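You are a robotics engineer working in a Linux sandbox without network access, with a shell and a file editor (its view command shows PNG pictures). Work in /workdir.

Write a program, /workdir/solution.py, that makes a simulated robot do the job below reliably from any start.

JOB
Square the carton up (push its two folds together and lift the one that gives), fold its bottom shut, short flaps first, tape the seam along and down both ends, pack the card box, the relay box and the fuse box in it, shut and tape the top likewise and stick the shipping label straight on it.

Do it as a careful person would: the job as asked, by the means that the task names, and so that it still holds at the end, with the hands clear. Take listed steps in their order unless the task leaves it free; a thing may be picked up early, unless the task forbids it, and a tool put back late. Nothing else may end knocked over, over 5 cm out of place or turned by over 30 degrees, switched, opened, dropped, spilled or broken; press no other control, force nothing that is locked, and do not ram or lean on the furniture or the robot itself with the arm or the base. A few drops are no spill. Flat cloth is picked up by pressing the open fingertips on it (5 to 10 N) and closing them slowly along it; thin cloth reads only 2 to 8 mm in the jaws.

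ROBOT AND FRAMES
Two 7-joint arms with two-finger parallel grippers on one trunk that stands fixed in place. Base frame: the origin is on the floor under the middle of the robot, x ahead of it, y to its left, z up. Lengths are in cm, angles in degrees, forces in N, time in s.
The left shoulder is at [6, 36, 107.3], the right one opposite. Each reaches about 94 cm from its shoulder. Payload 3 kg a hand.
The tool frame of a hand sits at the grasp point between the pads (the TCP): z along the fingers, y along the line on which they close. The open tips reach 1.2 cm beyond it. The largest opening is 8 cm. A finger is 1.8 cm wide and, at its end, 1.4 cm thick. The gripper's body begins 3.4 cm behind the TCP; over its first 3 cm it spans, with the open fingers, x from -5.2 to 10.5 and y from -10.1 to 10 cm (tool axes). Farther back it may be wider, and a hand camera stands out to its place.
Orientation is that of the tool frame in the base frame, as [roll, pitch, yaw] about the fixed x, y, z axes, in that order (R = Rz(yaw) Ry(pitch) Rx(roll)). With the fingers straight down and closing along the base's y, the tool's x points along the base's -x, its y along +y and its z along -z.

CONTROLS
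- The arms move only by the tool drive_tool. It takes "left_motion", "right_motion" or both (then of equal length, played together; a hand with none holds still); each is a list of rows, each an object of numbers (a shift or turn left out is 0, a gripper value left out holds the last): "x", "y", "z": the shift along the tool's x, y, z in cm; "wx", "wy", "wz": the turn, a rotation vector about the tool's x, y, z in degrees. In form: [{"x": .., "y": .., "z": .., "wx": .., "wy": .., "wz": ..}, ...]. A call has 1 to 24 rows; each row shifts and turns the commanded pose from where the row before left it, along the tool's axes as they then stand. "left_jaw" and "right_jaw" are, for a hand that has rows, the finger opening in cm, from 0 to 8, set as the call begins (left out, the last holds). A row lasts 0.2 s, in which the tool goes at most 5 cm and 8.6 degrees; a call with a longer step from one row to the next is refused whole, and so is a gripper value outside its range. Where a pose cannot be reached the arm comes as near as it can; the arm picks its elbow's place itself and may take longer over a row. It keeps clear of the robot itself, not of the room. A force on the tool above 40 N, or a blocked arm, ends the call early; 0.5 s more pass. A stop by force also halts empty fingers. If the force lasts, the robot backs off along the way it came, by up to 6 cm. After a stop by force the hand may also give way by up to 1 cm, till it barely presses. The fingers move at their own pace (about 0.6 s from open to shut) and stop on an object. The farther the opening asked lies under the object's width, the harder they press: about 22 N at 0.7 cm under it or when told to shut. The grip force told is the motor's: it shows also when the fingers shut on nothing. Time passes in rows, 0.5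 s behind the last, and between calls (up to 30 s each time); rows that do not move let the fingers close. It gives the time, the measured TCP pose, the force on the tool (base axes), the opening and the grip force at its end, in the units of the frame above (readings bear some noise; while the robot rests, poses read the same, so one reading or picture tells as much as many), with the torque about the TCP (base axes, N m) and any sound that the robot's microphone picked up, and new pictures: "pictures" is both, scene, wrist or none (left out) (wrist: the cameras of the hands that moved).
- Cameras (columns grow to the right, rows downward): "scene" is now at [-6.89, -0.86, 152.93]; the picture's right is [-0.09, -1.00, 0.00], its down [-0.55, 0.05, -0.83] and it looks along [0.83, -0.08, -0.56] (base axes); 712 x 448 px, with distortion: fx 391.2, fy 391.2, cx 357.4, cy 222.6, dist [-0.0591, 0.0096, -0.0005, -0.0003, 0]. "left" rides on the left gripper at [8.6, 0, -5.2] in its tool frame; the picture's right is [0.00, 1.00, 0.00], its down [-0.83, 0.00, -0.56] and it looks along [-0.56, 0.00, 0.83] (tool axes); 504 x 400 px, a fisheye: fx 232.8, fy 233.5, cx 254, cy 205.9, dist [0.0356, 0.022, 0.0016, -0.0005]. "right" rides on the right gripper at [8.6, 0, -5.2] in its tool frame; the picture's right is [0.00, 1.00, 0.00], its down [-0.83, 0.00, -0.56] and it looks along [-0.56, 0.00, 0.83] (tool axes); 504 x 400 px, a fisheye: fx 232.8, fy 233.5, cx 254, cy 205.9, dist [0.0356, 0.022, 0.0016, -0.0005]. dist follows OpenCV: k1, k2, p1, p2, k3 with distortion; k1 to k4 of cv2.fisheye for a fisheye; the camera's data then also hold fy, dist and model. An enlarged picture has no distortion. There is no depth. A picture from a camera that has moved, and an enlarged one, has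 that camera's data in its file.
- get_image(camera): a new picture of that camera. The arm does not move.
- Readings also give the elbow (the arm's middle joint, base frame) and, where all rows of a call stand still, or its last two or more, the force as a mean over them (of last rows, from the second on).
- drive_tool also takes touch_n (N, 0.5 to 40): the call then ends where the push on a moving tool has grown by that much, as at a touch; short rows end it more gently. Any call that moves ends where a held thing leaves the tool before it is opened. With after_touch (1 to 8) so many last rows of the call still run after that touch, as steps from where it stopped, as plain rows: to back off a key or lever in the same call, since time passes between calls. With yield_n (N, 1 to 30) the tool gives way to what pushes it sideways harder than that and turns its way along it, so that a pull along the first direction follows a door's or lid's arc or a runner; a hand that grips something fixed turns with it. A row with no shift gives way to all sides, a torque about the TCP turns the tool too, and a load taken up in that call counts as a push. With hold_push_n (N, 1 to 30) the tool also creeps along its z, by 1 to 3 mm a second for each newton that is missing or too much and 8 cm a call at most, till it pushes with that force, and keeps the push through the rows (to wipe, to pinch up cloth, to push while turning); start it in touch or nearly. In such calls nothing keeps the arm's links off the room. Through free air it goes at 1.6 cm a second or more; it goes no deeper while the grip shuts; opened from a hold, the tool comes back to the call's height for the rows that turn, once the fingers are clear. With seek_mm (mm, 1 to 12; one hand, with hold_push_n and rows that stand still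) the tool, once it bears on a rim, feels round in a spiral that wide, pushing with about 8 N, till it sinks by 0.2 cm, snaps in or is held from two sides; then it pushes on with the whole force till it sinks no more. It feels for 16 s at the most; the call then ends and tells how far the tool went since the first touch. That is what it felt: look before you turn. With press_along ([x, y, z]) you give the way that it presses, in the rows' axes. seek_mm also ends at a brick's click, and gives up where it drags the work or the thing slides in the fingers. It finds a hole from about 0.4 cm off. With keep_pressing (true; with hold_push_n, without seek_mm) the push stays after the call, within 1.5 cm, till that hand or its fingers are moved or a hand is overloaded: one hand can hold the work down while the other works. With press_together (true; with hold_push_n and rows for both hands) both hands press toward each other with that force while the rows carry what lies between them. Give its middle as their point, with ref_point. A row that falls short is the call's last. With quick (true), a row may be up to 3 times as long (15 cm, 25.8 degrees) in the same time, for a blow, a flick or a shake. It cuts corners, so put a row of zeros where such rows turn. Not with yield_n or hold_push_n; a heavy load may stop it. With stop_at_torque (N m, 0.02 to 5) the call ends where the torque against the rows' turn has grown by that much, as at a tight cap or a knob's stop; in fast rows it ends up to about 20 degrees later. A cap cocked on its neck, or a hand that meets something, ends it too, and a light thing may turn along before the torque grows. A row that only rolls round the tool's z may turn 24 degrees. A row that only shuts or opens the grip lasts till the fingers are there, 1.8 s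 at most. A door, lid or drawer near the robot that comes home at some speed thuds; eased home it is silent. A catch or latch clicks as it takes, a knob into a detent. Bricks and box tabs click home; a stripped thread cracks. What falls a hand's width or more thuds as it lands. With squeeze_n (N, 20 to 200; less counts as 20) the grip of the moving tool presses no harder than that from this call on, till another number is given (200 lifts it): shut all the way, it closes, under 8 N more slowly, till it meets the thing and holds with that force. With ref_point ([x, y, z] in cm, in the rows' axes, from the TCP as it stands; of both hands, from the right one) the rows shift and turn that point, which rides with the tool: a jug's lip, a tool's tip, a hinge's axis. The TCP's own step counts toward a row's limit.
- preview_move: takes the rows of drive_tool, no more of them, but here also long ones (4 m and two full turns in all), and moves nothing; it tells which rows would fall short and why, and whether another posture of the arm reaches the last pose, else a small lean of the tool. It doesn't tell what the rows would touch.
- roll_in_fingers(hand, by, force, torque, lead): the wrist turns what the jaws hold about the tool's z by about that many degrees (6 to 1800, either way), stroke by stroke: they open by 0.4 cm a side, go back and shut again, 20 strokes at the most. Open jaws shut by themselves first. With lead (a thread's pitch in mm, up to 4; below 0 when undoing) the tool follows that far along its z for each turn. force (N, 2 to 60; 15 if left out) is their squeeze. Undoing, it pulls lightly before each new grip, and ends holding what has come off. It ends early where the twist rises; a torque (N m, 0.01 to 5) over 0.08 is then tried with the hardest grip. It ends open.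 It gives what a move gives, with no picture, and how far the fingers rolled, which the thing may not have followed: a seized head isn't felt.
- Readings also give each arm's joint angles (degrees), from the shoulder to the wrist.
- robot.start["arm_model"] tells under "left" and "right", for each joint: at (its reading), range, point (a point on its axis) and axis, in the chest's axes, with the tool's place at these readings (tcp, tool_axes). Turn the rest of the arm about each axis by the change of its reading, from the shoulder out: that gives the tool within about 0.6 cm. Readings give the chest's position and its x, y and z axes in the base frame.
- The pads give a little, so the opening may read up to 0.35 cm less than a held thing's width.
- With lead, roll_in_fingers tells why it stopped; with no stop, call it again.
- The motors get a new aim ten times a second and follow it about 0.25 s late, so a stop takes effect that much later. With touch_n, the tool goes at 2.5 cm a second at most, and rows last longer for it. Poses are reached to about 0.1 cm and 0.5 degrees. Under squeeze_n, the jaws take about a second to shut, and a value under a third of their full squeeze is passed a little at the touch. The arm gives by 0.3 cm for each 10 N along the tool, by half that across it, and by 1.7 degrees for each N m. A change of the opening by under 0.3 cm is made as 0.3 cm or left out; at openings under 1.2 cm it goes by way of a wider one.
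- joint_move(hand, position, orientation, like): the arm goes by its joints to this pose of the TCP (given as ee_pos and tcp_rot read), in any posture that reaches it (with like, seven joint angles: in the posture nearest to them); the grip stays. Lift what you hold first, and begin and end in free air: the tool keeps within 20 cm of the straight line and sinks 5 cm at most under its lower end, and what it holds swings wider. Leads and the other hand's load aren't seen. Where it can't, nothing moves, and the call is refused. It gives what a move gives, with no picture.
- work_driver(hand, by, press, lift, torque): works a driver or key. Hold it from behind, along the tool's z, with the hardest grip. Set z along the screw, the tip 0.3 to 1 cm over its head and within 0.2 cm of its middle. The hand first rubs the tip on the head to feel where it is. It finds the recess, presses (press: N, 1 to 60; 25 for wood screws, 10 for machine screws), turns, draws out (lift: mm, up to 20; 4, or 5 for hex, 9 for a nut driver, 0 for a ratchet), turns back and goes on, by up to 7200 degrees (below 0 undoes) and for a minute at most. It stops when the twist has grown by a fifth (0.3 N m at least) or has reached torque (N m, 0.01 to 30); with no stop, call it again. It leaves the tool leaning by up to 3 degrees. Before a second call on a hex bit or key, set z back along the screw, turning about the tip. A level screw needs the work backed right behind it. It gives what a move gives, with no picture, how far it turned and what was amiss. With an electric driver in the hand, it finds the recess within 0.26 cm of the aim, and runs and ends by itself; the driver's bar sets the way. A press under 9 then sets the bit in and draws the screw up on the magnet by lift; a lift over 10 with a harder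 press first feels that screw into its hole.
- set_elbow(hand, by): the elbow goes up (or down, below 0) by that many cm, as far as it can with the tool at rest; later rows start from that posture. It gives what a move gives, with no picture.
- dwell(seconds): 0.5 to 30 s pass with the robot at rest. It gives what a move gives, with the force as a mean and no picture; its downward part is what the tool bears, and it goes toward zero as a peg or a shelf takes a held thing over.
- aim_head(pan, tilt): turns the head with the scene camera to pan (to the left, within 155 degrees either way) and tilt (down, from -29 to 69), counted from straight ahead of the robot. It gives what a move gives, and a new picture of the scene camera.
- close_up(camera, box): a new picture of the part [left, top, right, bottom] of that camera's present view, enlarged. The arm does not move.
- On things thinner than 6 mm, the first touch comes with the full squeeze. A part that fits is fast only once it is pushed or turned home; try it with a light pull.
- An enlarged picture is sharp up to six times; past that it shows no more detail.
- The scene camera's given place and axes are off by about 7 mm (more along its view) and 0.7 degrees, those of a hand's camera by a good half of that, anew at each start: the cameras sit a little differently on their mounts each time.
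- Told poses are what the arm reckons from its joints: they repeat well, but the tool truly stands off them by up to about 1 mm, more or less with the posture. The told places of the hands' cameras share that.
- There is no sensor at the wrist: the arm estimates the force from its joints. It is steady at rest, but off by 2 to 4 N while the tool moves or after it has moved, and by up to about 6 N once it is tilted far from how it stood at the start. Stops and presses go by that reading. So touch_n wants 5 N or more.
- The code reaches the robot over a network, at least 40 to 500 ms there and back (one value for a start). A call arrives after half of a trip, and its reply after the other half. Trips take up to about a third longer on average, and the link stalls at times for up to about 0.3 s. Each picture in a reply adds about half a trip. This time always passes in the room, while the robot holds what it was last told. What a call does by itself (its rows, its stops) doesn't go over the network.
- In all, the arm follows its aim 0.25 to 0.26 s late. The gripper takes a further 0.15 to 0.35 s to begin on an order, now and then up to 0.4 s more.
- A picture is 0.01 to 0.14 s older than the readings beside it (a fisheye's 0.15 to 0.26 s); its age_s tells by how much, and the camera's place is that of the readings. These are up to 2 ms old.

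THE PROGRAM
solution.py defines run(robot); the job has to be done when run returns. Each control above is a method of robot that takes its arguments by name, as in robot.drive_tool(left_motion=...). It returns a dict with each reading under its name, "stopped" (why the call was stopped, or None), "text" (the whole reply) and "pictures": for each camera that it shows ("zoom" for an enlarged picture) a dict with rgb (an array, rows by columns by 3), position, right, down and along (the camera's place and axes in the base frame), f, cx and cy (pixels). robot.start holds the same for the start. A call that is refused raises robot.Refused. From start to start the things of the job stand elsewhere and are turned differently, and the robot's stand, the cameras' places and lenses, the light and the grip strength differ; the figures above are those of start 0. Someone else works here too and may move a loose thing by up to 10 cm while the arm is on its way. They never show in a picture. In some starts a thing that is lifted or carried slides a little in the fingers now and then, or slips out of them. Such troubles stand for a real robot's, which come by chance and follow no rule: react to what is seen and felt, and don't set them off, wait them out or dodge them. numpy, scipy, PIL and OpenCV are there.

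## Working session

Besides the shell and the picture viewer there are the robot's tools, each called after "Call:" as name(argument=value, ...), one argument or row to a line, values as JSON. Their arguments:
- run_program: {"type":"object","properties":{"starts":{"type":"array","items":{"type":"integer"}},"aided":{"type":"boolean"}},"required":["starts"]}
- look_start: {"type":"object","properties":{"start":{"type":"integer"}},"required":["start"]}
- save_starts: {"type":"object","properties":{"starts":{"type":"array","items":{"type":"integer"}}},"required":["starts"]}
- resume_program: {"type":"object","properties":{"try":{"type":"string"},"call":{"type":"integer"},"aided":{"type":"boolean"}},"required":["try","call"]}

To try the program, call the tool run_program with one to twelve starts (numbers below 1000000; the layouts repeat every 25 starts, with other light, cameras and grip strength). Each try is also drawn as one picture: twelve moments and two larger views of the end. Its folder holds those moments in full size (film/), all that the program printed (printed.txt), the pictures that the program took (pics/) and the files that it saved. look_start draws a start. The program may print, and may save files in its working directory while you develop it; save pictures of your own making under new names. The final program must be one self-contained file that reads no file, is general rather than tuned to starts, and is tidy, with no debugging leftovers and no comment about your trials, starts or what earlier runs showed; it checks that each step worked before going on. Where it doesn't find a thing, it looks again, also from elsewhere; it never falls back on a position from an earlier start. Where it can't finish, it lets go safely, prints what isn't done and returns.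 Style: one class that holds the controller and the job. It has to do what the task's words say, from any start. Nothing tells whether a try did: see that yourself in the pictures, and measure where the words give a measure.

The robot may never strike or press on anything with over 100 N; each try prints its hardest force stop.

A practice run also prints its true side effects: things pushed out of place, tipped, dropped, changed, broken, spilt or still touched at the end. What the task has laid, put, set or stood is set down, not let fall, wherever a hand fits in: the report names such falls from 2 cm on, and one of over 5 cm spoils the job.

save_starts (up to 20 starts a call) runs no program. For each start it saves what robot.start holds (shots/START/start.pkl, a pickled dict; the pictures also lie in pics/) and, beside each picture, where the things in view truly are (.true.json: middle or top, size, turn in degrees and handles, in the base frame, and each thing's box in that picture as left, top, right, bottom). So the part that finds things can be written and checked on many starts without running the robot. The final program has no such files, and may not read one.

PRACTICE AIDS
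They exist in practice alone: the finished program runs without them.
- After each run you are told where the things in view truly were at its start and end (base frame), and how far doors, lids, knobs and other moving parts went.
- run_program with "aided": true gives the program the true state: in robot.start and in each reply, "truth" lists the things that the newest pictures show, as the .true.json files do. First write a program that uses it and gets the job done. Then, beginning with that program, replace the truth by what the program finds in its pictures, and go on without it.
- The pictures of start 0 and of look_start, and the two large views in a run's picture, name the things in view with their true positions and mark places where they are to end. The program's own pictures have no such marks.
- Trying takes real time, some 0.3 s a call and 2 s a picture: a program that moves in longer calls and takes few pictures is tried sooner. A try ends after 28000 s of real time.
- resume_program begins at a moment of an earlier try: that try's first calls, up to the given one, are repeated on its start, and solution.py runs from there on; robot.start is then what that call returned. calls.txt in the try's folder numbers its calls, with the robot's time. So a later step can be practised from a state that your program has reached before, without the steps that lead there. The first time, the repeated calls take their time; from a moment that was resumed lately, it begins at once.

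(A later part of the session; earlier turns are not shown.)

```bash
cd /workdir && cp runs/129_start116/solution.py solution.py && cat src/a_head.py src/b_geo.py
```

```text
"""Erects, packs, tapes and labels a carton with two arms.

Lengths are in cm, angles in degrees and forces in N, all in the robot's base frame.
Every thing is modelled as a set of cuboids. The same models serve to find the things
by their outlines in the pictures and to keep the hands clear of them.
"""
import itertools
import math

import cv2
import numpy as np
from scipy.optimize import least_squares
from scipy.spatial.transform import Rotation

LEFT, RIGHT = 'left', 'right'
HANDS = (LEFT, RIGHT)
SIDE = {LEFT: 1, RIGHT: -1}
TABLE = 74.0
INWARD = {LEFT: np.array([0, -1, 0]), RIGHT: np.array([0, 1, 0])}
UP = np.array([0.0, 0.0, 1.0])
DOWN = np.diag([-1.0, 1.0, -1.0])       # tool axes: fingers down, camera toward the robot
TIP = 1.2                               # from the tool's centre to the fingertips

# The carton: half its inner length, width and wall height, its board and its flaps.
HALF_L, HALF_W, HALF_H, BOARD, FLAP = 12.0, 8.5, 5.05, 0.35, 8.6
BOTTOM_RIM, TOP_RIM = TABLE + 18.7, TABLE + 10.3    # its upper hinges when it is upside down, and upright
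BOXES = {'card box': (15.0, 5.4, 3.6), 'relay box': (10.5, 4.8, 2.8), 'fuse box': (8.5, 4.2, 3.2)}
COLOURS = {'carton': 'brown', 'card box': 'black', 'relay box': 'white', 'fuse box': 'yellow'}
LEG = 5.3                               # how far the tape runs down an end wall
LABEL, FEEDER = (11.4, 7.6), (11.8, 12.0, 7.5)

# The tape gun, in its own axes: from the handle to the roller, toward the roll, and up.
GUN_Z = TABLE + 2.9
ROLL, ROLLER, HANDLE = np.array([3.68, 1.05, 0]), np.array([14.15, -5.05, 0]), np.array([-4.0, -1.7, 0.2])
GUN_OPENINGS = {'handle': 5, 'roll': 8, 'roller': 8}    # the parts that it can be taken by
HOLD = Rotation.from_euler('y', -19.7, degrees=True).as_matrix() @ DOWN     # the axes of the hand that holds it

# Where the hands wait and look from (x, y, z, yaw), and where each thing is looked for (x, y, yaws).
PARK = {LEFT: (42, 52, 110, 0), RIGHT: (42, -60, 110, 0)}
LOOKOUTS = {RIGHT: ((66, -40, 106, 0), (70, -36, 102, 90), (76, -30, 106, 170)),
            LEFT: ((66, 0, 106, 0), (66, -4, 100, -90), (70, -4, 106, -170))}
GUN_LOOKOUTS = (((60, -52, 106, 0), (72, -54, 106, 90), (77, -48, 106, 170)),
                ((72, -30, 106, 30), (78, -24, 106, 130), (74, -4, 106, 120), (70, 0, 106, 0)))
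ZONES = {'carton': ((56, 88), (-45, -2), range(-40, 41, 5)), 'label': ((70, 102), (-16, 26), range(-60, 61, 10)),
         'gun': ((64, 100), (-88, -42), range(-50, 61, 10)), 'fuse box': ((55, 100), (-22, 42), range(0, 180, 10)),
         'relay box': ((55, 100), (-22, 42), range(0, 180, 10)), 'card box': ((55, 100), (-22, 42), range(0, 360, 10))}


# ---------------------------------------------------------------- geometry

def vec(*values):
    return np.array(values, float)


def unit(v):
    return v / np.linalg.norm(v, axis=-1, keepdims=True)


def sin(angle):
    return math.sin(math.radians(angle))


def cos(angle):
    return math.cos(math.radians(angle))


def rx(a):
    return np.array([[1, 0, 0], [0, cos(a), -sin(a)], [0, sin(a), cos(a)]])


def ry(a):
    return np.array([[cos(a), 0, sin(a)], [0, 1, 0], [-sin(a), 0, cos(a)]])


def rz(a):
    return np.array([[cos(a), -sin(a), 0], [sin(a), cos(a), 0], [0, 0, 1]])


def wrap(angle, period=360):
    return (angle + period / 2) % period - period / 2


def turn_between(a, b):
    """Rotation vector, in degrees and in a's axes, that turns axes a into axes b."""
    return Rotation.from_matrix(a.T @ b).as_rotvec(degrees=True)


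def turned(axes, turn):
    return axes @ Rotation.from_rotvec(turn, degrees=True).as_matrix()


def cuboid(centre, half, axes=np.eye(3)):
    """A cuboid as the 3 x 4 map of the cube from -1 to 1."""
    return np.column_stack([axes * half, centre])


def disc(centre, radius, half_height, slabs=8):
    half = (radius * cos(90 / slabs), radius * sin(90 / slabs), half_height)
    return [cuboid(centre, half, rz(180 * i / slabs)) for i in range(slabs)]


def placed(parts, position, axes):
    parts = axes @ np.array(parts)
    parts[:, :, 3] += position
    return parts


def grown(parts, margin):
    return parts * (1 + margin * vec(1, 1, 1, 0) / np.linalg.norm(parts, axis=1, keepdims=True))


def on_table(parts, pose, z=TABLE):
    return placed(parts, vec(pose[0], pose[1], z), rz(pose[2]))


def within(frame, pose):
    """A hand's pose in the base frame, given one in a frame (x, y, yaw) that lies on the floor."""
    return vec(frame[0], frame[1], 0) + rz(frame[2]) @ pose[0], rz(frame[2]) @ pose[1]


def moved(frame, x=0.0, y=0.0, yaw=0.0):
    return vec(*within(frame, (vec(x, y, 0), DOWN))[0][:2], frame[2] + yaw)


def raised(pose, by):
    return pose[0] + by * UP, pose[1]


def backed(pose, by):
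    return pose[0] - by * pose[1][:, 2], pose[1]


def between(a, b, share):
    return a[0] + share * (b[0] - a[0]), turned(a[1], share * turn_between(a[1], b[1]))


def gap(parts, others):
    """The least distance between two sets of cuboids, or a little less; below 0 where they overlap."""
    a, b = (np.swapaxes(p, 2, 3) for p in np.broadcast_arrays(parts[:, None], others[None]))
    edges = np.concatenate([a[:, :, :3], b[:, :, :3]], 2)
    crossed = np.cross(a[:, :, :3, None], b[:, :, None, :3]).reshape(*a.shape[:2], 9, 3)
    ways = np.swapaxes(unit(np.concatenate([edges, crossed], 2) + 1e-9), 2, 3)
    return (abs((a - b)[:, :, 3:] @ ways) - abs(edges @ ways).sum(2, keepdims=True)).max(3).min()


def pierced(parts, eye, points):
    """Whether the line of sight to each point passes through one of the cuboids."""
    hit = np.zeros(len(points), bool)
    for part in parts:
        inverse = np.linalg.inv(part[:, :3])
        start, way = inverse @ (eye - part[:, 3]), (points - eye) @ inverse.T + 1e-12
        a, b = (-1 - start) / way, (1 - start) / way
        hit |= np.maximum(np.minimum(a, b).max(1), 0) < np.maximum(a, b).min(1)
    return hit


def edge_points(parts, spacing):
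    """Points along all edges: their cuboid's number, their place on the cube and their edge's axis."""
    number, place, axis = [], [], []
    for i, part in enumerate(parts):
        for k in range(3):
            count = int(2 * np.linalg.norm(part[:, k]) / spacing + 0.5)
            along = (2 * np.arange(count) + 1) / max(count, 1) - 1
            for a, b in itertools.product((-1, 1), repeat=2):
                place.append(np.roll(np.column_stack([along, along * 0 + a, along * 0 + b]), k, 1))
                number += [i] * count
                axis += [k] * count
    place = np.vstack(place)
    return np.array(number), np.column_stack([place, np.ones(len(place))]), np.array(axis)


def points_of(parts, number, place):
    return np.einsum('nij,nj->ni', parts[number], place)


def skeleton(parts):
    return points_of(parts, *edge_points(parts, 0.7)[:2])


# ---------------------------------------------------------------- models

def carton_parts(corner=90.0, upper=(0, 0, 0, 0), lower=(0, 0, 0, 0)):
    """Walls and flaps round the middle of a carton whose length lies along x.

    corner is the angle between its walls. The flaps are listed right, far, left, near;
    their angles count inward from straight.
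    """
    along, across = vec(HALF_L, 0, 0), HALF_W * vec(cos(corner), sin(corner), 0)
    parts = []
    for i, (middle, half) in enumerate(((-across, along), (along, across), (across, -along), (-along, -across))):
        width = np.linalg.norm(half)
        axes = rz(math.degrees(math.atan2(half[1], half[0])))
        middle = middle - axes[:, 1] * BOARD / 2
        hinge = HALF_H - BOARD * (i % 2)
        parts.append(cuboid(middle, (width, BOARD / 2, hinge), axes))
        for way, angle in ((1, upper[i]), (-1, lower[i])):
            flap = axes @ rx(-way * angle)
            centre = middle + way * (hinge * UP + FLAP / 2 * flap[:, 2])
            parts.append(cuboid(centre, (width - BOARD, BOARD / 2, FLAP / 2), flap))
    return np.array(parts)


def lying_carton(pose, corner):
    """The carton on its side. pose is that of the wall it lies on."""
    middle = vec(0, -HALF_W * cos(corner), BOARD + HALF_W * sin(corner))
    return on_table(placed(carton_parts(corner), middle, rz(-90) @ rx(90)), pose)


def standing_carton(pose, rim, corner, flaps):
    """The carton with its upper hinges at the height rim: on its shut bottom, or on its open top flaps."""
    lower = 90 if rim == TOP_RIM else 0
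    return on_table(carton_parts(corner, flaps, [lower] * 4), pose, rim - HALF_H)


def sheet_parts(size, pose, z):
    return on_table([cuboid(0 * UP, (size[0] / 2, size[1] / 2, 0.02))], pose, z)


def feeder_parts(label_pose):
    size = vec(*FEEDER)
    feeder = on_table([cuboid((2.6, 0, size[2] / 2 - 0.1), size / 2)], label_pose)
    return np.vstack([feeder, sheet_parts(LABEL, label_pose, TABLE + size[2])])


def gun_parts(place, axes):
    """The gun's red handle, its orange roll, the red hub on that, the roller with its side plate, and the free tape."""
    parts = ([cuboid((-8.73, -1.69, -0.11), (6.38, 0.94, 1.52))],
             disc(ROLL, 5.4, 2.5), disc(ROLL + 2.4 * UP, 3.7, 0.05),
             [*disc(ROLLER, 1.25, 2.6, 4), cuboid((2.2, -0.9, -2.8), (6, 3.3, 0.1)),
              cuboid((10.9, -3.2, -2.8), (4.3, 1.6, 0.1), rz(-25))],
             [cuboid((11, -1.2, 0), (4.6, 0.5, 2.5), rz(-61))])
    return [placed(part, place, axes) for part in parts]


def hand_parts(pose, opening):
    parts = [cuboid((0, 0, -7.55), (2.2, 10.1, 3.95)), cuboid((-4.1, 0, -6.55), (1.1, 1.6, 1.85)),
             cuboid((9.15, 0, -6.8), (1.65, 1.3, 1.7)), cuboid((0, 0, -17), (4.2, 4.2, 5.7)),
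             cuboid((0, 6.5, -14.3), (2, 2.3, 2.7))]
    for side in (1, -1):
        parts += [cuboid((0, side * (opening / 2 + 0.7), 0), (0.9, 0.7, TIP)),
                  cuboid((0, side * (opening / 2 + 1.1), -2.6), (1.0, 1.1, 1.0))]
    return placed(parts, *pose)


# ---------------------------------------------------------------- poses of the hands

def leaning(hand, tilt):
    """Tool axes with the jaws along x, the camera outward and the fingertips leading inward by tilt."""
    return rx(-SIDE[hand] * tilt) @ rz(-SIDE[hand] * 90) @ DOWN


def tip_at(point, axes, edge=0.0):
    """The pose that puts the fingertips at the point; edge is along their width."""
    return point - axes @ vec(edge, 0, TIP), axes


def at_fold(hand, x, inward, z, tilt=8.0, roll=0.0):
    """The fingertips' leading edge at the flat carton's fold, in the carton's frame. roll lifts the hand's far end."""
    fold = HALF_L if hand == LEFT else -HALF_L - 2 * HALF_W
    return tip_at(vec(x, fold - SIDE[hand] * inward, z + 1.4 * sin(roll)), ry(-roll) @ leaning(hand, tilt), -0.9)


def beside(hand, x, y, z, tilt):
    """The fingertips y out from the seam on the hand's own side, in the carton's frame."""
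    return tip_at(vec(x, SIDE[hand] * y, z), leaning(hand, tilt))


def on_flap(hand, rim, angle, tilt, x, radius):
    """The fingertips on the outside of a long flap that is folded in by the angle."""
    out = BOARD / 2 + 0.9 * abs(cos(angle + tilt))
    y = HALF_W + BOARD / 2 - radius * sin(angle) + out * cos(angle)
    return beside(hand, x, y, rim + radius * cos(angle) + out * sin(angle), tilt)


def sideways(hand, middle, roll, half, droop=0.0):
    """The fingertips against a wall that is half away from middle. At roll 0 the camera is on top."""
    side, droop = SIDE[hand], droop * cos(roll)
    axes = ry(roll) @ rx(side * 90) @ rz(side * 90) @ ry(-droop)
    return tip_at(middle + vec(0, side * (half + 0.9 * abs(sin(droop))), 0), axes)


def clamping(hand, rim, inward, from_above=False):
    """The fingertips inward of a side wall of the standing carton, in its frame. The hands keep short of the label."""
    if from_above:
        return tip_at(vec(0, SIDE[hand] * (HALF_W + BOARD - inward), rim - 2), leaning(hand, 10), -0.9)
    return sideways(hand, vec(-4, 0, rim - 3.3), 0, HALF_W + BOARD - inward, 8)


def box_grasps(size, firm):
    """Grasps of a box in its own frame, from the plainest on. Unless firm, they may be askew or at its very end."""
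    length, _, height = size
    options = itertools.product((0, 1, -1, 2, -2, 3, -3), (0, 16, -16, 30, -30, 42), (0, 180), (0, 30, -30))
    for shift, pitch, flip, skew in sorted(options, key=lambda o: abs(o[0]) + abs(o[1]) / 12 + abs(o[3])):
        along = shift * (length / 2 - 1.5) / 3
        if not firm or (abs(along) < 4.5 and not skew):
            yield vec(along, 0, TABLE + height - 0.7), rz(flip + skew) @ DOWN @ ry(pitch)


def on_handle(along=HANDLE[0]):
    """The grasp of the lying gun, in its frame on the floor."""
    return vec(along, HANDLE[1], GUN_Z + HANDLE[2]), ry(-19) @ DOWN


def gun_grasp(place, axes, centre, back, heading, pitch, flip, side, lean=0):
    """A grasp of the gun however it lies, so far back from the centre of a part that runs at that heading.

    The hand comes from side + lean degrees round the part's length. flip turns the camera toward the roller.
    """
    return backed((place + axes @ centre, axes @ rz(heading) @ rx(side + lean) @ ry(-pitch) @ rz(flip) @ DOWN), back)


def gun_grasp_options(axes, part):
    """The numbers of the grasps of a part of the gun that has these axes, from the handiest on."""
    def cost(option):
        centre, back, *_, flip, _, lean = option
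        upright = -gun_grasp(0 * UP, axes, *option)[1][2, 2]
        return abs(centre[0] + 8) + 30 * back + flip / 20 + abs(lean) - 100 * upright

    flat = abs(axes[2, 2]) > 0.4
    holds = {'handle': [(vec(along, HANDLE[1], 0), HANDLE[2], 0) for along in (-4, -6, -8, -11, -14)],
             'roll': [] if flat else [(ROLL, 3.8, 0)],
             'roller': itertools.product([ROLLER], *(((0.3, 1, 1.7), (-32, 0)) if flat else ((0, 0.7), (0,))))}[part]
    pitches, sides = (range(-40, 41, 10), (0, 180)) if flat else (range(-60, 91, 10), (90, -90))
    options = itertools.product(holds, pitches, (0, 180), sides, (0, 22, -22, 35, -35))
    return sorted(((*hold, *angles) for hold, *angles in options), key=cost)


def taping(x, z, lean, twist=0.0, slid=0.0):
    """The pose that holds the gun's roller on the seam at x and z, with the handle leaning toward the robot.

    twist turns the hand alone, which presses the roller toward the robot; slid is how far the gun hangs low.
    """
    gun = ry(-lean) @ rx(90) @ rz(-90)
    return vec(x, 0, z) + gun @ (HANDLE - ROLLER - (slid, 0, 0)), ry(twist) @ gun @ HOLD


def pinching(heading, z, pitch, back=0.0):
    """The left hand's pinch of the label's near left corner, in the label's frame on the floor."""
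    corner = vec(0.4 - LABEL[0] / 2, LABEL[1] / 2 - 0.5, z)
    return corner - back * rz(heading)[:, 0], rz(heading) @ ry(90 + pitch) @ rz(-90)


def dab(x, y, z, tilt=0):
    """The right hand's fingertips z over the shut top, in a frame on the floor."""
    return tip_at(vec(x, y, TOP_RIM + 0.2 + z), leaning(RIGHT, tilt), 0.9 * (tilt > 0))


def from_shoulder(hand, place):
    return place - vec(6, 36 * SIDE[hand], 107.3)


def bearing(hand, place):
    x, y, _ = from_shoulder(hand, place)
    return math.degrees(math.atan2(y, x))


def wrist_angle(hand, pose):
    """About what the last joint reads when the fingers point down in this pose."""
    yaw = math.degrees(math.atan2(-pose[1][0, 1], pose[1][1, 1]))
    return wrap(SIDE[hand] * (yaw - bearing(hand, pose[0])) + 45) - 45


def usual_posture(hand, pose):
    """Joint angles that leave the joints free to go on from the pose, with the fingers down or for the label."""
    if pose[1][2, 2] > -0.6:
        return 10, 50, 15, 90, 120, 20, -55
    return -SIDE[hand] * bearing(hand, pose[0]), 0, 0, 115, 0, 60, wrist_angle(hand, pose)


def stretch(hand, pose):
    """How far the arm's wrist is from its shoulder, as a share of what is comfortable."""
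    x, y, z = from_shoulder(hand, pose[0]) @ pose[1]
    return math.hypot(math.hypot(x, y) - 8.8, z - 20.7) / 70.3


def forearm_parts(hand, pose):
    """About the room that the wrist, which bulges to the inner side, and the near end of the forearm take up."""
    back, fingers = backed(pose, 20.7)[0], pose[1][:, 2]
    way = unit(0.3 * UP - unit(from_shoulder(hand, back)))
    across = unit(np.cross(fingers, way))
    parts = [cuboid((0, -4 * SIDE[hand], 0), (4.5, 9.5, 4.5)), cuboid((14, 0, 0), (10, 7, 5))]
    return placed(parts, back + 8.8 * np.cross(across, fingers), np.column_stack([way, across, np.cross(way, across)]))


def drawn_in(hand, pose):
    """The pose, moved toward the shoulder as far as the arm's reach needs."""
    while stretch(hand, pose) > 0.98 and from_shoulder(hand, pose[0])[0] > 20:
        pose = pose[0] - unit(from_shoulder(hand, pose[0]) * (1, 1, 0)), pose[1]
    return pose


def reachable(hand, pose, most=1.0):
    return stretch(hand, pose) < most and -204 < wrist_angle(hand, pose) < 100
```

```bash
cd /workdir && cat src/d_ctl.py
```

```text
# ---------------------------------------------------------------- the robot at work

class Packer:
    """Drives the two arms through the job. A step that goes wrong raises RuntimeError."""

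    def __init__(self, robot):
        self.robot, self.reading, self.heard = robot, robot.start, ''
        self.aim = {hand: self.pose(hand) for hand in HANDS}
        self.mounts = {camera: np.zeros(6) for camera in (LEFT, RIGHT, 'scene')}
        self.grey, self.head = {}, None
        self.things = {}                # x, y and yaw of what stands on the table
        self.rolled = dict.fromkeys(ZONES, 0)   # how far each thing has rolled about its length
        self.load = self.source = None  # what has been taken up and not yet put down, and the pose it was taken in
        self.missed = []                # the parts of the fallen gun that the hand has failed to take
        self.rim = None                 # the height of the carton's upper hinges, once it stands
        self.angles = vec(2, 0, 0, 0, 0)    # the angle between its walls, and those of its upper flaps
        self.rest = {}                  # each hand's force reading before it began to press
        self.bench = self.rack = None   # where the carton is worked on, and where a fallen gun is laid out
        self.front = self.left_edge = self.gun_home = None

    # ------------------------------------------------------------ moving

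    def pose(self, hand):
        turn = Rotation.from_euler('xyz', self.reading[hand + '_tcp_rot'], degrees=True)
        return vec(*self.reading[hand + '_ee_pos']), turn.as_matrix()

    def force(self, hand):
        return vec(*self.reading[hand + '_ft_force'])

    def opening(self, hand):
        return self.reading[hand + '_grip_width']

    def holds(self, hand):
        return self.reading[hand + '_finger_force'] > 5 and self.opening(hand) > 1

    def lags(self, hand):
        """Whether the hand is farther from its aim than the arm's give explains."""
        return np.linalg.norm(self.aim[hand][0] - self.pose(hand)[0]) > 3 + 0.06 * np.linalg.norm(self.force(hand))

    def call(self, control, **arguments):
        reply = getattr(self.robot, control)(**arguments)
        if 'left_ee_pos' in reply:
            self.reading = reply
        self.heard += ' '.join(line for line in reply['text'].split('\n') if 'heard:' in line)
        return reply

    def move(self, ways, frame=(0, 0, 0), step=4.0, turn=8.0, jaws=None, touch=None, loose=False, **extras):
        """Takes the hands together through their lists of poses, which are given in frame.

        With touch, a push of that size ends the move. A loose move may fall short. Returns whether it came to its end.
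        """
        tracks = {hand: [self.aim[hand]] for hand in ways}
        for goals in zip(*ways.values()):
            legs = {hand: (tracks[hand][-1], within(frame, goal)) for hand, goal in zip(ways, goals)}
            count = int(max(max(np.linalg.norm(a[0] - b[0]) / step, np.linalg.norm(turn_between(a[1], b[1])) / turn)
                            for a, b in legs.values())) + 1
            for hand, (a, b) in legs.items():
                tracks[hand] += [between(a, b, (i + 1) / count) for i in range(count)]
        for first in range(0, len(tracks[hand]) - 1, 24):
            arguments = dict(extras, touch_n=touch) if touch else dict(extras)
            for hand, track in tracks.items():
                part = track[first:first + 25]
                rows = [map(float, (*(b[0] - a[0]) @ a[1], *turn_between(a[1], b[1]))) for a, b in zip(part, part[1:])]
                arguments[hand + '_motion'] = [dict(zip(('x', 'y', 'z', 'wx', 'wy', 'wz'), row)) for row in rows]
                if jaws is not None:
                    arguments[hand + '_jaw'] = float(jaws)
                self.aim[hand] = part[-1]
            stopped = self.call('drive_tool', **arguments)['stopped']
            short = any(map(self.lags, tracks))
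            for hand in tracks:
                if stopped or short or f'{hand} hand out of reach' in self.reading['text']:
                    self.aim[hand] = self.pose(hand)
            if stopped or short:
                if (touch and 'force' in stopped) if stopped else loose:
                    return False
                raise RuntimeError(stopped or 'a hand fell short')
        return True

    def together(self, way, **options):
        return self.move({hand: way(hand) for hand in HANDS}, **options)

    def lift(self, hand, by, **options):
        return self.move({hand: [raised(self.aim[hand], by)]}, **options)

    def grip(self, hand, opening, force=200):
        self.move({hand: [self.aim[hand]] * 5}, jaws=opening, squeeze_n=force)

    def clasp(self, hand, name, width, force=200, slack=0.5):
        """Closes the hand. Returns whether it holds a thing of that width."""
        self.grip(hand, width - 1 if force < 200 else 0, force)
        self.load, self.source = name, self.aim[hand]
        return -0.5 < self.opening(hand) - width < slack

    def release(self, hand, wider):
        if not self.holds(hand):
            raise RuntimeError(f'the {self.load} is no longer in the hand')
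        self.grip(hand, min(self.opening(hand) + wider, 8))
        self.load = None

    def aloft(self, hand, pose):
        """The pose, lifted clear of all that is on the table."""
        ceiling = max(100, skeleton(self.carton(vec(0, 0, 0)))[:, 2].max() + 9)
        return drawn_in(hand, raised(pose, max(ceiling - pose[0][2], 0)))

    def swing(self, hand, pose):
        """Goes to the pose by the joints, into the arm's usual posture. Returns False if the arm finds no way."""
        try:
            self.call('joint_move', hand=hand, position=pose[0].tolist(), like=vec(*usual_posture(hand, pose)).tolist(),
                      orientation=Rotation.from_matrix(pose[1]).as_euler('xyz', degrees=True).tolist())
        except self.robot.Refused:
            return False
        if self.reading['stopped']:
            self.aim[hand] = self.pose(hand)
            raise RuntimeError(self.reading['stopped'])
        self.aim[hand] = pose
        return True

    def reach(self, hand, pose, jaws=None):
        """Goes up, over and down to the pose."""
        for _ in range(3):
            up = self.aloft(hand, self.aim[hand])
            if up[0][2] > self.aim[hand][0][2] + 0.5:
                self.move({hand: [up]}, loose=True)
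        over = self.aloft(hand, pose)
        if not self.swing(hand, over):
            self.swing(hand, ((self.aim[hand][0] + over[0]) / 2, over[1]))
            if not self.swing(hand, over):
                self.move({hand: [over]})
        if jaws is not None or np.linalg.norm(over[0] - pose[0]) > 0.1:
            self.move({hand: [pose]}, jaws=jaws)

    def visit(self, hand, spot):
        pose = self.aloft(hand, (vec(*spot[:3]), rz(spot[3]) @ DOWN))
        if np.linalg.norm(pose[0] - self.aim[hand][0]) > 1:
            self.reach(hand, pose)

    def park(self, *hands):
        for hand in itertools.filterfalse(self.holds, hands or HANDS):
            self.visit(hand, PARK[hand])

    def pressing(self, ways, frame):
        """The mean force with which the hands press along their ways, which are given in frame."""
        return np.mean([(self.rest[hand] - self.force(hand)) @ rz(frame[2]) @ way for hand, way in ways.items()])

    def press(self, ways, pose, frame, force, most, depth=0.0, slack=1.0):
        """Moves the hands on by pose(hand, depth) till they press along their ways with the force. Returns that depth.

        Past half of the most depth, a force that is short by slack will do.
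        """
        if not depth:
            self.rest = {hand: self.force(hand) for hand in ways}
        while depth < most:
            self.move({hand: [pose(hand, depth)] for hand in ways}, frame, step=0.6)
            missing = force - self.pressing(ways, frame)
            if missing < (slack if depth > most / 2 else 1):
                return depth
            depth += np.clip(missing / 25, 0.1, 0.6)
        raise RuntimeError('the carton is not where it was seen')

    def let_go(self):
        """Puts back what the hands still hold and takes them clear."""
        self.aim = {hand: self.pose(hand) for hand in HANDS}
        if (self.force(LEFT) - self.force(RIGHT))[1] > 14:
            self.together(lambda hand: [raised(self.aim[hand], -12)], step=1, touch=8)
        for hand in filter(self.holds, HANDS if self.load else ()):
            self.reach(hand, raised(self.source, 5))
            self.move({hand: [self.source]}, step=1, touch=8)
            self.grip(hand, min(self.opening(hand) + 1.5, 8))
        self.together(lambda hand: [backed(self.aim[hand], 5)], step=1, touch=15, loose=True)
        self.park()

    # ------------------------------------------------------------ looking

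    def view(self, picture, camera):
        axes = np.column_stack([picture['right'], picture['down'], picture['along']])
        image = cv2.GaussianBlur(np.float32(picture['rgb']), (0, 0), 0.7)
        if camera in HANDS:     # leave out the lens's dark rim and the fingers
            row, column = np.indices(image.shape[:2])
            image[(np.hypot(column - picture['cx'], row - picture['cy']) > 255) | (row > 262)] = np.nan
        view = dict(picture, camera=camera, axes=Rotation.from_matrix(axes).as_matrix(), image=image)
        if camera not in self.grey:
            self.grey[camera] = np.float32(table_grey(view, self.mounts))
        image /= self.grey[camera]
        return view

    def look(self, hand):
        self.call('dwell', seconds=0.5)
        return self.view(self.call('get_image', camera=hand)['pictures'][hand], hand)

    def look_from(self, hand, spot):
        self.visit(hand, spot)
        return self.look(hand)

    def zoom(self, points):
        """An enlarged picture from the head that shows the points."""
        spots = np.column_stack(pixels(self.head, self.mounts, np.array(points, float)))
        box = np.clip([spots.min(0) - 12, spots.max(0) + 12], 0, self.head['rgb'].shape[1::-1])
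        reply = self.call('close_up', camera='scene', box=[int(b) for b in box.flat])
        return self.view(reply['pictures']['zoom'], 'scene')

    def carton(self, pose):
        """The carton's parts in its present shape. Five angles after x, y and yaw stand for another shape."""
        corner, *flaps = pose[3:] if len(pose) > 3 else self.angles
        return standing_carton(pose, self.rim, corner, flaps) if self.rim else lying_carton(pose, corner)

    def size(self, name):
        return abs(rx(self.rolled[name])) @ BOXES[name]

    def solid(self, name, pose):
        """All parts of a thing that lies at the pose."""
        if name in BOXES:
            return on_table([cuboid(self.size(name)[2] / 2 * UP, self.size(name) / 2)], pose)
        if name == 'gun':
            return np.vstack(gun_parts(vec(*pose[:2], GUN_Z), rz(pose[2])))
        return self.carton(pose) if name == 'carton' else feeder_parts(pose)

    def shapes(self, name, pose):
        """The parts by which a thing is recognised, each with its colour."""
        if name == 'gun':
            return [(np.vstack(gun_parts(vec(*pose[:2], GUN_Z), rz(pose[2]))[:3:2]), 'red')]
        if name == 'label':
            return [(sheet_parts(LABEL, pose, TABLE + FEEDER[2]), 'white')]
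        if name == 'relay box':
            return [(sheet_parts(self.size(name), pose, TABLE + self.size(name)[2]), 'white')]
        shapes = [(self.solid(name, pose), COLOURS[name])]
        if name == 'card box' and not self.rolled[name]:
            shapes.append((sheet_parts((3.7, 3.2), moved(pose, 5), TABLE + BOXES[name][2]), 'white'))
        return shapes

    def bulk(self, *but):
        """The parts of everything on the table but the named things."""
        solids = [self.solid(name, pose) for name, pose in self.things.items() if name not in but]
        return np.vstack([np.zeros((0, 3, 4)), *solids])

    def settle(self, name, views, guess):
        """Fits a thing's pose to the views, starting from a guess. Returns how well it fits, or 0 if it isn't there."""
        if name == 'carton' and self.rim:
            guess = (*guess, *self.angles)
        pose, share = refine(views, self.mounts, lambda trial: self.shapes(name, trial), guess,
                             (3, 3, 15, 2, 4, 4, 4, 4)[:len(guess)], (1.5, 0.6, 0.3), self.bulk(name))
        if share < 0.55:
            return 0
        self.things[name] = pose[:3]
        return share

    def locate(self, name, view):
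        """Searches a view for a thing. A box that has slipped may lie on any side."""
        def match(roll):
            self.rolled[name] = roll
            pose, score = search(view, self.mounts, lambda trial: self.shapes(name, trial), zone, yaws, self.bulk(name))
            return score > 0.3 and self.settle(name, [view], pose)

        *zone, yaws = ZONES[name]
        if name == 'carton' and name in self.things:
            yaws = np.add(yaws, self.things[name][2])
        return match(max((0, 90, 180), key=match) if name == self.load else self.rolled[name])

    def glance(self, name):
        """Looks for a thing with the head: where it was, then all round."""
        if name in self.things and name != self.load:
            view = self.zoom(np.vstack([skeleton(parts) for parts, _ in self.shapes(name, self.things[name])]))
            if self.settle(name, [view], self.things[name]):
                return True
        reach = skeleton(self.shapes(name, vec(0, 0, 0))[0][0])
        corners = [reach + (x, y, 0) for x, y in itertools.product(*ZONES[name][:2])]
        return self.locate(name, self.zoom(np.vstack(corners)))

    def seek(self, name):
        """Takes the free hands out of the way and looks for a thing. If the head doesn't see it, they look."""
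        self.park()
        found = self.glance(name)
        for hand in itertools.filterfalse(self.holds, LOOKOUTS):
            found = found or any(self.locate(name, self.look_from(hand, spot)) for spot in LOOKOUTS[hand])
            self.park(hand)
        return found

    def find(self, name):
        if not self.seek(name):
            raise RuntimeError(f'the {name} is not to be seen')

    def stayed(self, name, *hands):
        """A last look from the hands before they close in. Returns False if the thing is elsewhere by now."""
        before, aims = self.things[name], dict(self.aim)
        seen = self.settle(name, [self.look(hand) for hand in hands], before)
        if not seen:
            self.find(name)
        shift = self.things[name] - before
        same = np.hypot(*shift[:2]) < 1.2 and abs(wrap(shift[2])) < 6
        if same and not seen:
            for hand in hands:
                self.reach(hand, aims[hand])
        return same

    def approach(self, name, poses, jaws):
        """Brings the hands to their poses in a thing's frame, anew if it has been moved. Returns that frame."""
        for _ in range(4):
            for hand, pose in poses.items():
                self.reach(hand, within(self.things[name], pose), jaws)
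            if self.stayed(name, *poses):
                return self.things[name]
        raise RuntimeError(f'the {name} does not stay in its place')

    def expect(self, *flaps):
        """Checks that each flap has left its old place and shows at its new angle."""
        old, self.angles = self.angles, vec(90, *flaps)
        self.find('carton')
        before, after = self.carton((*self.things['carton'], *old)), self.carton(self.things['carton'])
        view = self.zoom(skeleton(np.vstack([before, after])))
        for parts, others, there in ((before, after, False), (after, before, True)):
            for part in parts:
                points = np.vstack([skeleton(part[None] * (size, size, size, 1)) for size in (0.3, 0.55, 0.8)])
                points = points[~pierced(grown(others, 0.5), eye_of(view, self.mounts)[0], points)]
                if len(points) > 12:
                    brown = np.nanmean(likeness(colours_at(view, self.mounts, points[None]), 'brown'))
                    if brown < 0.6 if there else brown > 0.9:
                        raise RuntimeError('a flap is not as it should be')

    def calibrate(self):
        """Learns how the cameras sit on their mounts from seven views of the flat carton."""
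        def mounts(numbers):
            return dict(self.mounts, left=numbers[:6], right=numbers[6:12])

        self.park()
        self.head = self.view(self.call('aim_head', pan=-14, tilt=42)['pictures']['scene'], 'scene')
        views = []
        for hand, spots in LOOKOUTS.items():
            views += [self.look_from(hand, spot) for spot in spots]
            self.park(hand)
        *zone, yaws = ZONES['carton']
        pose, _ = max((search(view, self.mounts, lambda trial: self.shapes('carton', trial), zone, yaws)
                       for view in views[::3]), key=lambda result: result[1])
        numbers, share = refine(views, mounts, lambda trial: self.shapes('carton', trial[12:]),
                                (*np.zeros(12), *pose), (*[0.25] * 12, 5, 5, 10), (2, 0.8, 0.4))
        flat = self.shapes('carton', numbers[12:])
        head, head_share = refine([self.zoom(skeleton(flat[0][0]))], lambda trial: {'scene': trial}, lambda _: flat,
                                  np.zeros(6), (0.4, 0.4, 0.7, 0.6, 0.6, 0.6), (6, 3, 1, 0.4))
        if min(share, head_share) < 0.85:
            raise RuntimeError('the pictures of the flat carton do not agree')
        self.mounts, self.things['carton'] = dict(mounts(numbers), scene=head), numbers[12:]

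    def survey(self):
        """Finds the table's front and left edges and all things, and chooses the place of work."""
        self.calibrate()
        profile = np.nanmedian(colours_at(self.head, self.mounts, floor_plan((49, -12), (140, 350), 0.1))[..., 1], 1)
        self.front = 49 + 0.1 * np.argmax(profile[:-6] - profile[6:])
        profile = np.nanmedian(colours_at(self.head, self.mounts, floor_plan((60, 24), (300, 280), 0.1))[..., 1], 0)
        self.left_edge = 23.3 + 0.1 * np.argmin(profile)
        farther = np.clip(self.front - 54.7, 0, 1.5)
        self.bench, self.rack = vec(67.5 + farther, -20, -6 - 2.7 * farther), vec(self.front + 14, -60, -15)
        for name in list(ZONES)[1:]:
            self.find(name)
        self.gun_home = self.things['gun']
```

```bash
cd /workdir && cat src/e_box.py src/f_erect.py src/g_fold.py src/z_run.py
```

```text
    # ------------------------------------------------------------ handling the boxes

    def room(self, poses, opening, *but):
        """The least gap between a hand in these poses and the things."""
        others = self.bulk(*but)
        return min(gap(hand_parts(pose, opening), others) for pose in poses)

    def free_opening(self, hand, name, pose, grasp, room):
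        """The widest opening with which the hand has room for this grasp of the box at pose, or None."""
        target, width = within(pose, grasp), self.size(name)[1]
        if reachable(hand, target) and reachable(hand, raised(target, 11)):
            for opening in (8, width + 2, width + 0.9):
                if (self.room([raised(target, z) for z in (0, 3, 6)], opening, name) >= room
                        and gap(hand_parts(target, opening), self.solid(name, pose)) > 0.3):
                    return opening
        return None

    def free_spots(self, name, wanted):
        """Wanted places for a box that leave room for the fingers, from the handiest on."""
        now, others, size = self.things[name], self.bulk(name), self.size(name)
        spots = [vec(x, y, now[2] + wrap(yaw - now[2], 180)) for x in np.arange(self.front + 3, 90, 1.5)
                 for y in np.arange(self.left_edge - 3, -12, -1.5) for yaw in (0, 45, 90, 135)]
        spots = [spot for spot in spots if (abs(spot - now) > (1, 1, 10)).any()]
        for spot in sorted(spots, key=lambda s: np.hypot(*(s - now)[:2]) + abs(s[2] - now[2]) / 30 + max(s[0] - 70, 0)):
            x, y, _ = abs(rz(spot[2])) @ size / 2
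            if spot[0] - x > self.front - 1 and spot[1] + y < self.left_edge:
                free = gap(on_table([cuboid(UP, size / 2 + (0, 1.5, 0))], spot), others) > 1.2
                if free and all(wanted(name, spot + (error, error, 0)) for error in (-0.5, 0.5)):
                    yield spot

    def route(self, name, grasp, spot, heights):
        """The poses that take a box to the spot at the lowest of the heights at which it gets by, or None."""
        now, others = self.things[name], self.bulk(name)
        stations = np.linspace(now, spot, int(np.hypot(*(spot - now)[:2]) / 2 + abs(spot[2] - now[2]) / 15) + 2)
        for height in heights:
            way = [raised(within(station, grasp), height) for station in stations]
            boxes = [placed(self.solid(name, station), height * UP, np.eye(3)) for station in stations[1:]]
            if min(gap(box, others) for box in boxes) > 0.7 and self.room(way[1:], self.size(name)[1], name) > 0.4:
                return way
        return None

    def plan_shift(self, names, wanted, lifted=True):
        """The easiest way to carry, or else drag, one of the boxes to a spot where it is wanted, or None."""
        spots = {name: list(itertools.islice(self.free_spots(name, wanted), 150 if lifted else 25)) for name in names}
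        for room, hand, name in itertools.product((0.8, 0.2), HANDS, names):
            now = self.things[name]
            for grasp in box_grasps(self.size(name), lifted):
                opening = self.free_opening(hand, name, now, grasp, room)
                for spot in spots[name] if opening else ():
                    twist = wrist_angle(hand, within(spot, grasp)) - wrist_angle(hand, within(now, grasp))
                    if abs(twist) < 150 and self.free_opening(hand, name, spot, grasp, 0.6):
                        heights = (1.5, 4.6, 9, 20) if lifted else (0.3,)
                        if self.route(name, grasp, spot, heights):
                            return hand, name, grasp, opening, spot, heights
        return None

    def plan_unblocking(self, name):
        """A move that frees a box which can't be lifted where it lies: of a neighbour, or a drag of the box itself."""
        def apart(other, pose):
            return gap(self.solid(other, pose), self.solid(name, self.things[name])) > 5

        def handy(_, pose):
            plain = itertools.islice(box_grasps(self.size(name), True), 2)
            return any(self.free_opening(LEFT, name, pose, grasp, 1) for grasp in plain)

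        near = [other for other in BOXES
                if other != name and other in self.things and not apart(other, self.things[other])]
        return (self.plan_shift(near, lambda other, pose: apart(other, pose) and self.out_of_the_way(other, pose))
                or self.plan_shift([name], handy, lifted=False))

    def take(self, hand, name, grasp, opening):
        """Closes the hand on a box. Returns False, with the hand clear, if the box has been moved."""
        self.reach(hand, raised(within(self.things[name], grasp), 6.5), opening)
        if not self.stayed(name, hand):
            return False
        target, width = within(self.things[name], grasp), self.size(name)[1]
        if self.move({hand: [raised(target, 4), target]}, step=1, touch=8):
            if self.clasp(hand, name, width, 20, 0.5 + 6 * abs(grasp[1][0, 1])):
                return True
            self.grip(hand, opening)
        self.lift(hand, 11)
        self.find(name)
        self.load = None
        return False

    def carry(self, hand, name, grasp, spot, heights):
        """Takes the held box to the spot and sets it down."""
        way = self.route(name, grasp, spot, heights) or [self.aim[hand]]
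        self.move({hand: way + [raised(within(spot, grasp), heights[0])]}, step=2.5)
        self.move({hand: [raised(within(spot, grasp), -0.1)]}, step=0.8, touch=8)
        self.things[name] = spot
        self.release(hand, 1.1)
        self.lift(hand, 11, step=2.5)

    def shift(self, names, wanted):
        """Moves those of the boxes that aren't where they are wanted(name, pose)."""
        for _ in range(3 * len(names) + 3):
            astray = [name for name in names if not wanted(name, self.things[name])]
            if not astray:
                return
            plan = self.plan_shift(astray, wanted) or next(filter(None, map(self.plan_unblocking, astray)), None)
            if not plan:
                raise RuntimeError(f'there is no way to move the {astray[0]}')
            hand, name, grasp, opening, spot, heights = plan
            self.park(RIGHT if hand == LEFT else LEFT)
            if self.take(hand, name, grasp, opening):
                self.carry(hand, name, grasp, spot, heights)
                self.stayed(name, hand)
        raise RuntimeError('a box does not stay where it is needed')

    # ------------------------------------------------------------ erecting the carton

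    def flat_goal(self):
        return vec(self.front + 8.5, -16, 0)

    def out_of_the_way(self, name, pose):
        """Whether a box leaves room for the carton and for the left hand that works on it."""
        goal = self.flat_goal()
        lane = on_table([cuboid((0, 22, 2), (3.5, 13, 2)), cuboid((1, 0, 2), (14, 18, 2))], goal)
        fold = on_table([cuboid((-3, HALF_L, 2), (11, 1.5, 2))], self.things['carton'])
        return gap(self.solid(name, pose), np.vstack([lane, fold])) > 1.5

    def slide_flat(self):
        """Clamps the flat carton between the closed fingertips and slides it within easy reach."""
        def fingertips(hand, inward, z=TABLE + 0.3):
            return at_fold(hand, offset, inward + BOARD * (abs(offset) > HALF_H), z, roll=15)

        def merit(x, hand):
            pose = at_fold(hand, x, -1, TABLE + 0.3, roll=15)
            poses = [within(flat, pose) for flat in np.linspace(self.things['carton'], goal, 4)]
            return min(self.room(poses, 0, 'carton'), 1) - abs(x) / 20 - 50 * max(stretch(hand, poses[0]) - 0.99, 0)

        # The carton creeps a little in the clamp, so the hands go on that much farther.
        goal = moved(self.flat_goal(), np.clip(self.flat_goal()[0] - self.things['carton'][0], -1.2, 1.2))
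        offset = max((0, -3, 3, -8, 8, -11), key=lambda x: min(merit(x, hand) for hand in HANDS))
        for hand in HANDS:
            self.reach(hand, within(self.things['carton'], fingertips(hand, -1, TABLE + 11)), 0)
        if not self.stayed('carton', *HANDS):
            return
        flat = self.things['carton']
        self.together(lambda hand: [fingertips(hand, -1, TABLE + 4)], frame=flat, step=2.5)
        if self.together(lambda hand: [fingertips(hand, -1)], frame=flat, step=1, touch=8):
            inward = self.press(INWARD, fingertips, flat, 10, 1.5)
            way = np.linspace(flat, goal, 8)
            self.together(lambda hand: [within(station, fingertips(hand, inward)) for station in way], step=1.2, turn=3)
            self.together(lambda hand: [fingertips(hand, -1)], frame=goal, step=1)
            self.things['carton'] = self.flat_goal()
        self.together(lambda hand: [raised(self.aim[hand], 11)], step=2.5)

    def prepare_flat(self):
        """Makes room, brings the flat carton to its place and leaves the hands over its folds."""
        for _ in range(6):
            self.shift(list(BOXES), self.out_of_the_way)
            if (abs(self.things['carton'] - self.flat_goal()) > (2.2, 2, 4)).any():
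                self.slide_flat()
                continue
            for hand in HANDS:
                self.reach(hand, within(self.things['carton'], at_fold(hand, 0, -1, TABLE + 11)), 5)
            if self.stayed('carton', *HANDS):
                return
        raise RuntimeError('the flat carton does not come to its place')

    def square_up(self):
        """Pushes the two folds together, lifts the right one, which gives, and swings it over the top."""
        def low(hand, inward):
            return at_fold(hand, 0, inward, TABLE + (0.3 if hand == LEFT else 0.8))

        def swung(hand, angle):
            if hand == LEFT:
                tilt, back = np.interp(angle, (45, 75), (8, 20)), np.interp(angle, (30, 60, 88, 102), (0, 0.4, 0.8, 13))
                return at_fold(hand, 0, -back, TABLE + 0.3 + 0.015 * tilt + np.interp(angle, (88, 102), (0, 5)), tilt)
            radius = 2 * HALF_W - np.interp(angle, (22, 45, 80, 100), (0, 0.3, 0.3, 0.6))
            return at_fold(hand, 0, 2 * HALF_W - radius * cos(angle) - BOARD * sin(angle),
                           TABLE + BOARD * (1 - cos(angle)) + radius * sin(angle))

        for push in (24, 28, 32):
            self.prepare_flat()
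            flat = self.things['carton']
            self.together(lambda hand: [raised(low(hand, -1), 4)], frame=flat, step=2.5)
            if not self.together(lambda hand: [low(hand, -1)], frame=flat, step=1, touch=8):
                raise RuntimeError('something lies beside the folds')
            self.press(INWARD, low, flat, push, 3)
            self.lift(RIGHT, 3, step=0.3)
            self.together(lambda hand: [swung(hand, angle) for angle in range(18, 103, 7)], frame=flat, step=1.2)
            # Folded card springs back: bend it on to its stop, then let it come back slowly.
            self.move({RIGHT: [swung(RIGHT, angle) for angle in (109, 116, 123)]}, flat, step=1.2)
            self.move({RIGHT: [swung(RIGHT, angle) for angle in (130, 137, 144)]}, flat, step=0.5, touch=12)
            self.move({RIGHT: [swung(RIGHT, angle) for angle in range(123, 66, -7)]}, flat, step=0.5, touch=10)
            self.lift(RIGHT, 6, step=1.5)
            self.park()
            view = self.zoom(skeleton(lying_carton(flat, 60)))
            numbers, share = refine([view], self.mounts, lambda trial: [(lying_carton(trial, trial[3]), 'brown')],
                                    (*flat, 75), (3, 3, 10, 20), (3, 1.2, 0.5), self.bulk('carton'))
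            if share > 0.6 and numbers[3] > 58:
                self.things['carton'], self.angles[0] = numbers[:3], numbers[3]
                return
            self.find('carton')
        raise RuntimeError('the carton does not open')

    def hands_beside(self, pose, jaws, margin):
        """Brings both hands to pose(hand, inward) in the carton's frame, a little short of its walls."""
        def above(hand):
            place, axes = raised(pose(hand, -margin - 1), 16)
            half_way = [(place, ry(-90) @ axes)] if axes[2, 0] > 0.5 else []    # the way round that the wrist can go
            return half_way + [(place, axes), raised(pose(hand, -margin), 6)]

        for _ in range(4):
            carton = self.things['carton']
            for hand in HANDS:
                self.reach(hand, self.aloft(hand, (within(carton, pose(hand, -9))[0], leaning(hand, 0))), jaws)
            if self.stayed('carton', *HANDS):
                carton = self.things['carton']
                self.together(above, frame=carton)
                if self.together(lambda hand: [pose(hand, -margin)], frame=carton, step=1, touch=10):
                    return carton
                self.together(lambda hand: [raised(self.aim[hand], 16)], step=2)
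        raise RuntimeError('the hands do not get beside the carton')

    def hoist(self, held, frame):
        """Clamps the carton between the hands and lifts it off the table. Returns how far in they press."""
        inward = max(self.press(INWARD, held, frame, 12, 2.5), 0.6)
        self.together(lambda hand: [held(hand, inward), raised(held(hand, inward), 4)], frame=frame, step=1)
        return self.press(INWARD, lambda hand, depth: raised(held(hand, depth), 4), frame, 12, inward + 1.2, inward)

    def set_down(self, held, inward, frame):
        """Lowers the clamped carton till the hands are at held(hand, inward), and takes them away."""
        if self.pressing(INWARD, frame) < 4:
            raise RuntimeError('the carton has left the hands')
        self.together(lambda hand: [raised(held(hand, inward), 2)], frame=frame, step=2)
        self.together(lambda hand: [held(hand, inward)], frame=frame, step=0.4)
        self.together(lambda hand: [held(hand, -3)], frame=frame, step=0.7)
        self.together(lambda hand: [raised(held(hand, -7.5), 21)], frame=frame)

    def slide_carton(self, goal, from_above=False):
        """Clamps the half shut carton and slides it. From above, the hands clear the gun but only push sideways."""
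        def held(hand, inward):
            return clamping(hand, self.rim, inward, from_above)

        carton = self.hands_beside(held, 7, 2)
        inward = self.press(INWARD, held, carton, 12, 2.5)
        # The end walls lag in a turn, so it goes a little too far and comes back.
        way = [*np.linspace(carton, moved(goal, yaw=np.clip(goal[2] - carton[2], -2.2, 2.2)), 6), goal]
        self.together(lambda hand: [within(station, held(hand, inward)) for station in way], step=1, turn=3)
        self.things['carton'] = goal
        self.together(lambda hand: [held(hand, -2), raised(held(hand, -7.5), 18)], frame=goal, step=2)
        self.find('carton')

    def stand_up(self):
        """Squeezes the tube square between both hands and stands it on its top flaps."""
        def held(hand, inward, z=TABLE + 11.2, roll=-90, y=-11.2 * cos(self.angles[0]) / sin(self.angles[0])):
            return sideways(hand, vec(0, y, z), roll, HALF_L + BOARD - inward)

        if not self.rim:
            inward = self.hoist(held, self.hands_beside(held, np.interp(self.angles[0], (60, 72), (4, 7)), 4))
            goal = vec(min(self.front + 12.8, 70.5) + 2.35, self.bench[1], 0)
            self.together(lambda hand: [held(hand, inward, TABLE + 22, roll, 0) for roll in range(-90, 1, 15)],
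                          frame=goal, step=2, turn=6)
            self.set_down(lambda hand, depth: held(hand, depth, TABLE + 13.5, 0, 0), inward, goal)
            self.things['carton'], self.rim, self.angles[0] = moved(goal, -2.35, 0, 90), BOTTOM_RIM, 90
        self.find('carton')

    # ------------------------------------------------------------ folding the bottom

    def fold_short_flaps(self):
        """Folds both short flaps far past flat with the inner fingers, since they spring back by nearly half."""
        def fork(hand, inward, up):
            place = vec(SIDE[hand] * (HALF_L + 5.5 - inward), 0, BOTTOM_RIM - BOARD + up + TIP)
            return place, rz(-90) @ DOWN

        carton = self.approach('carton', {hand: fork(hand, -5, 14) for hand in HANDS}, 8)
        for way in (((-3, 6.5), (2, 6), (3, 3.5), (3.3, -3.6), (2, -3.6)), ((3.3, -3.6), (3.3, 5), (0, 14))):
            self.together(lambda hand: [fork(hand, *station) for station in way], frame=carton, step=1)
        self.expect(0, 90, 0, 90)

    def spin(self):
        """Turns the carton by a long flap till its seam points away from the robot."""
        grasp = vec(0, -HALF_W - BOARD / 2, BOTTOM_RIM + FLAP - 1.3), DOWN
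        carton = self.approach('carton', {RIGHT: raised(grasp, 6)}, 4)
        self.move({RIGHT: [grasp]}, carton, step=1.5)
        self.grip(RIGHT, 0)
        self.move({RIGHT: [within(station, grasp) for station in np.linspace(carton, self.bench, 18)]}, turn=6)
        self.things['carton'] = self.bench
        self.grip(RIGHT, 4)
        self.lift(RIGHT, 6)
        self.find('carton')
        if (abs(self.things['carton'] - self.bench) > (2, 3, 8)).any():
            raise RuntimeError('the carton has not followed the hand')

    def fold_long_flaps(self):
        """Presses both long flaps flat, so that they stay about half shut."""
        def pushing(hand, angle):
            return on_flap(hand, BOTTOM_RIM, angle, 35, 0, 5.5)

        carton = self.approach('carton', {hand: raised(pushing(hand, -50), 10) for hand in HANDS}, 6)
        for angles in (range(-50, 96, 13), (95,), range(80, -11, -15)):
            self.together(lambda hand: [pushing(hand, angle) for angle in angles], frame=carton, step=1.5)
        self.expect(45, 90, 45, 90)

    # ------------------------------------------------------------ the whole job

    def steps(self):
        return [('find the things', self.survey), ('square the carton up', self.square_up),
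                ('stand it upside down', self.stand_up), ('fold the short bottom flaps', self.fold_short_flaps),
                ('turn the carton lengthwise', self.spin), ('fold the long bottom flaps', self.fold_long_flaps),
                ('tape the bottom', self.tape), ('turn the carton upright', self.turn_over),
                ('open its top', self.spread_flaps), ('pack the boxes', self.pack_boxes),
                ('fold the short top flaps', self.fold_top_short_flaps),
                ('fold the long top flaps', self.fold_top_long_flaps), ('tape the top', self.tape),
                ('lay the label on', self.lay_label), ('press it down', self.press_label),
                ('put the gun in its place', self.slide_gun_home)]

    def retrieve(self, name):
        """Looks for what has left the hands in some unknown way."""
        self.load = name
        if any(map(self.holds, HANDS)):
            self.let_go()
        if name == 'gun':
            self.retrieve_gun()
        elif not self.seek(name):
            if self.rim != TOP_RIM or not self.fell_in(name):
                raise RuntimeError(f'the {name} is lost')
            del self.things[name]
        self.load = None

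    def attempt(self, action, *arguments):
        """Returns whether the action went well. If it did not, the hands are taken clear."""
        try:
            action(*arguments)
            return True
        except Exception as trouble:
            print(f'Trouble: {trouble}')
        try:
            self.let_go()
        except Exception as trouble:
            print(f'The hands are not clear: {trouble}')
        return False

    def perform(self, step):
        """Does a step, and begins it again if it goes wrong. Returns whether it is done."""
        for _ in range(5):
            if self.attempt(step):
                return True
            lost = self.load
            if lost and not any(self.attempt(self.retrieve, lost) for _ in range(10)):
                break
        return False

    def work(self):
        steps = self.steps()
        while steps and self.perform(steps[0][1]):
            del steps[0]
        print('Not done: ' + ', '.join(what for what, _ in steps) if steps else 'The job is done.')


def run(robot):
    Packer(robot).work()
```

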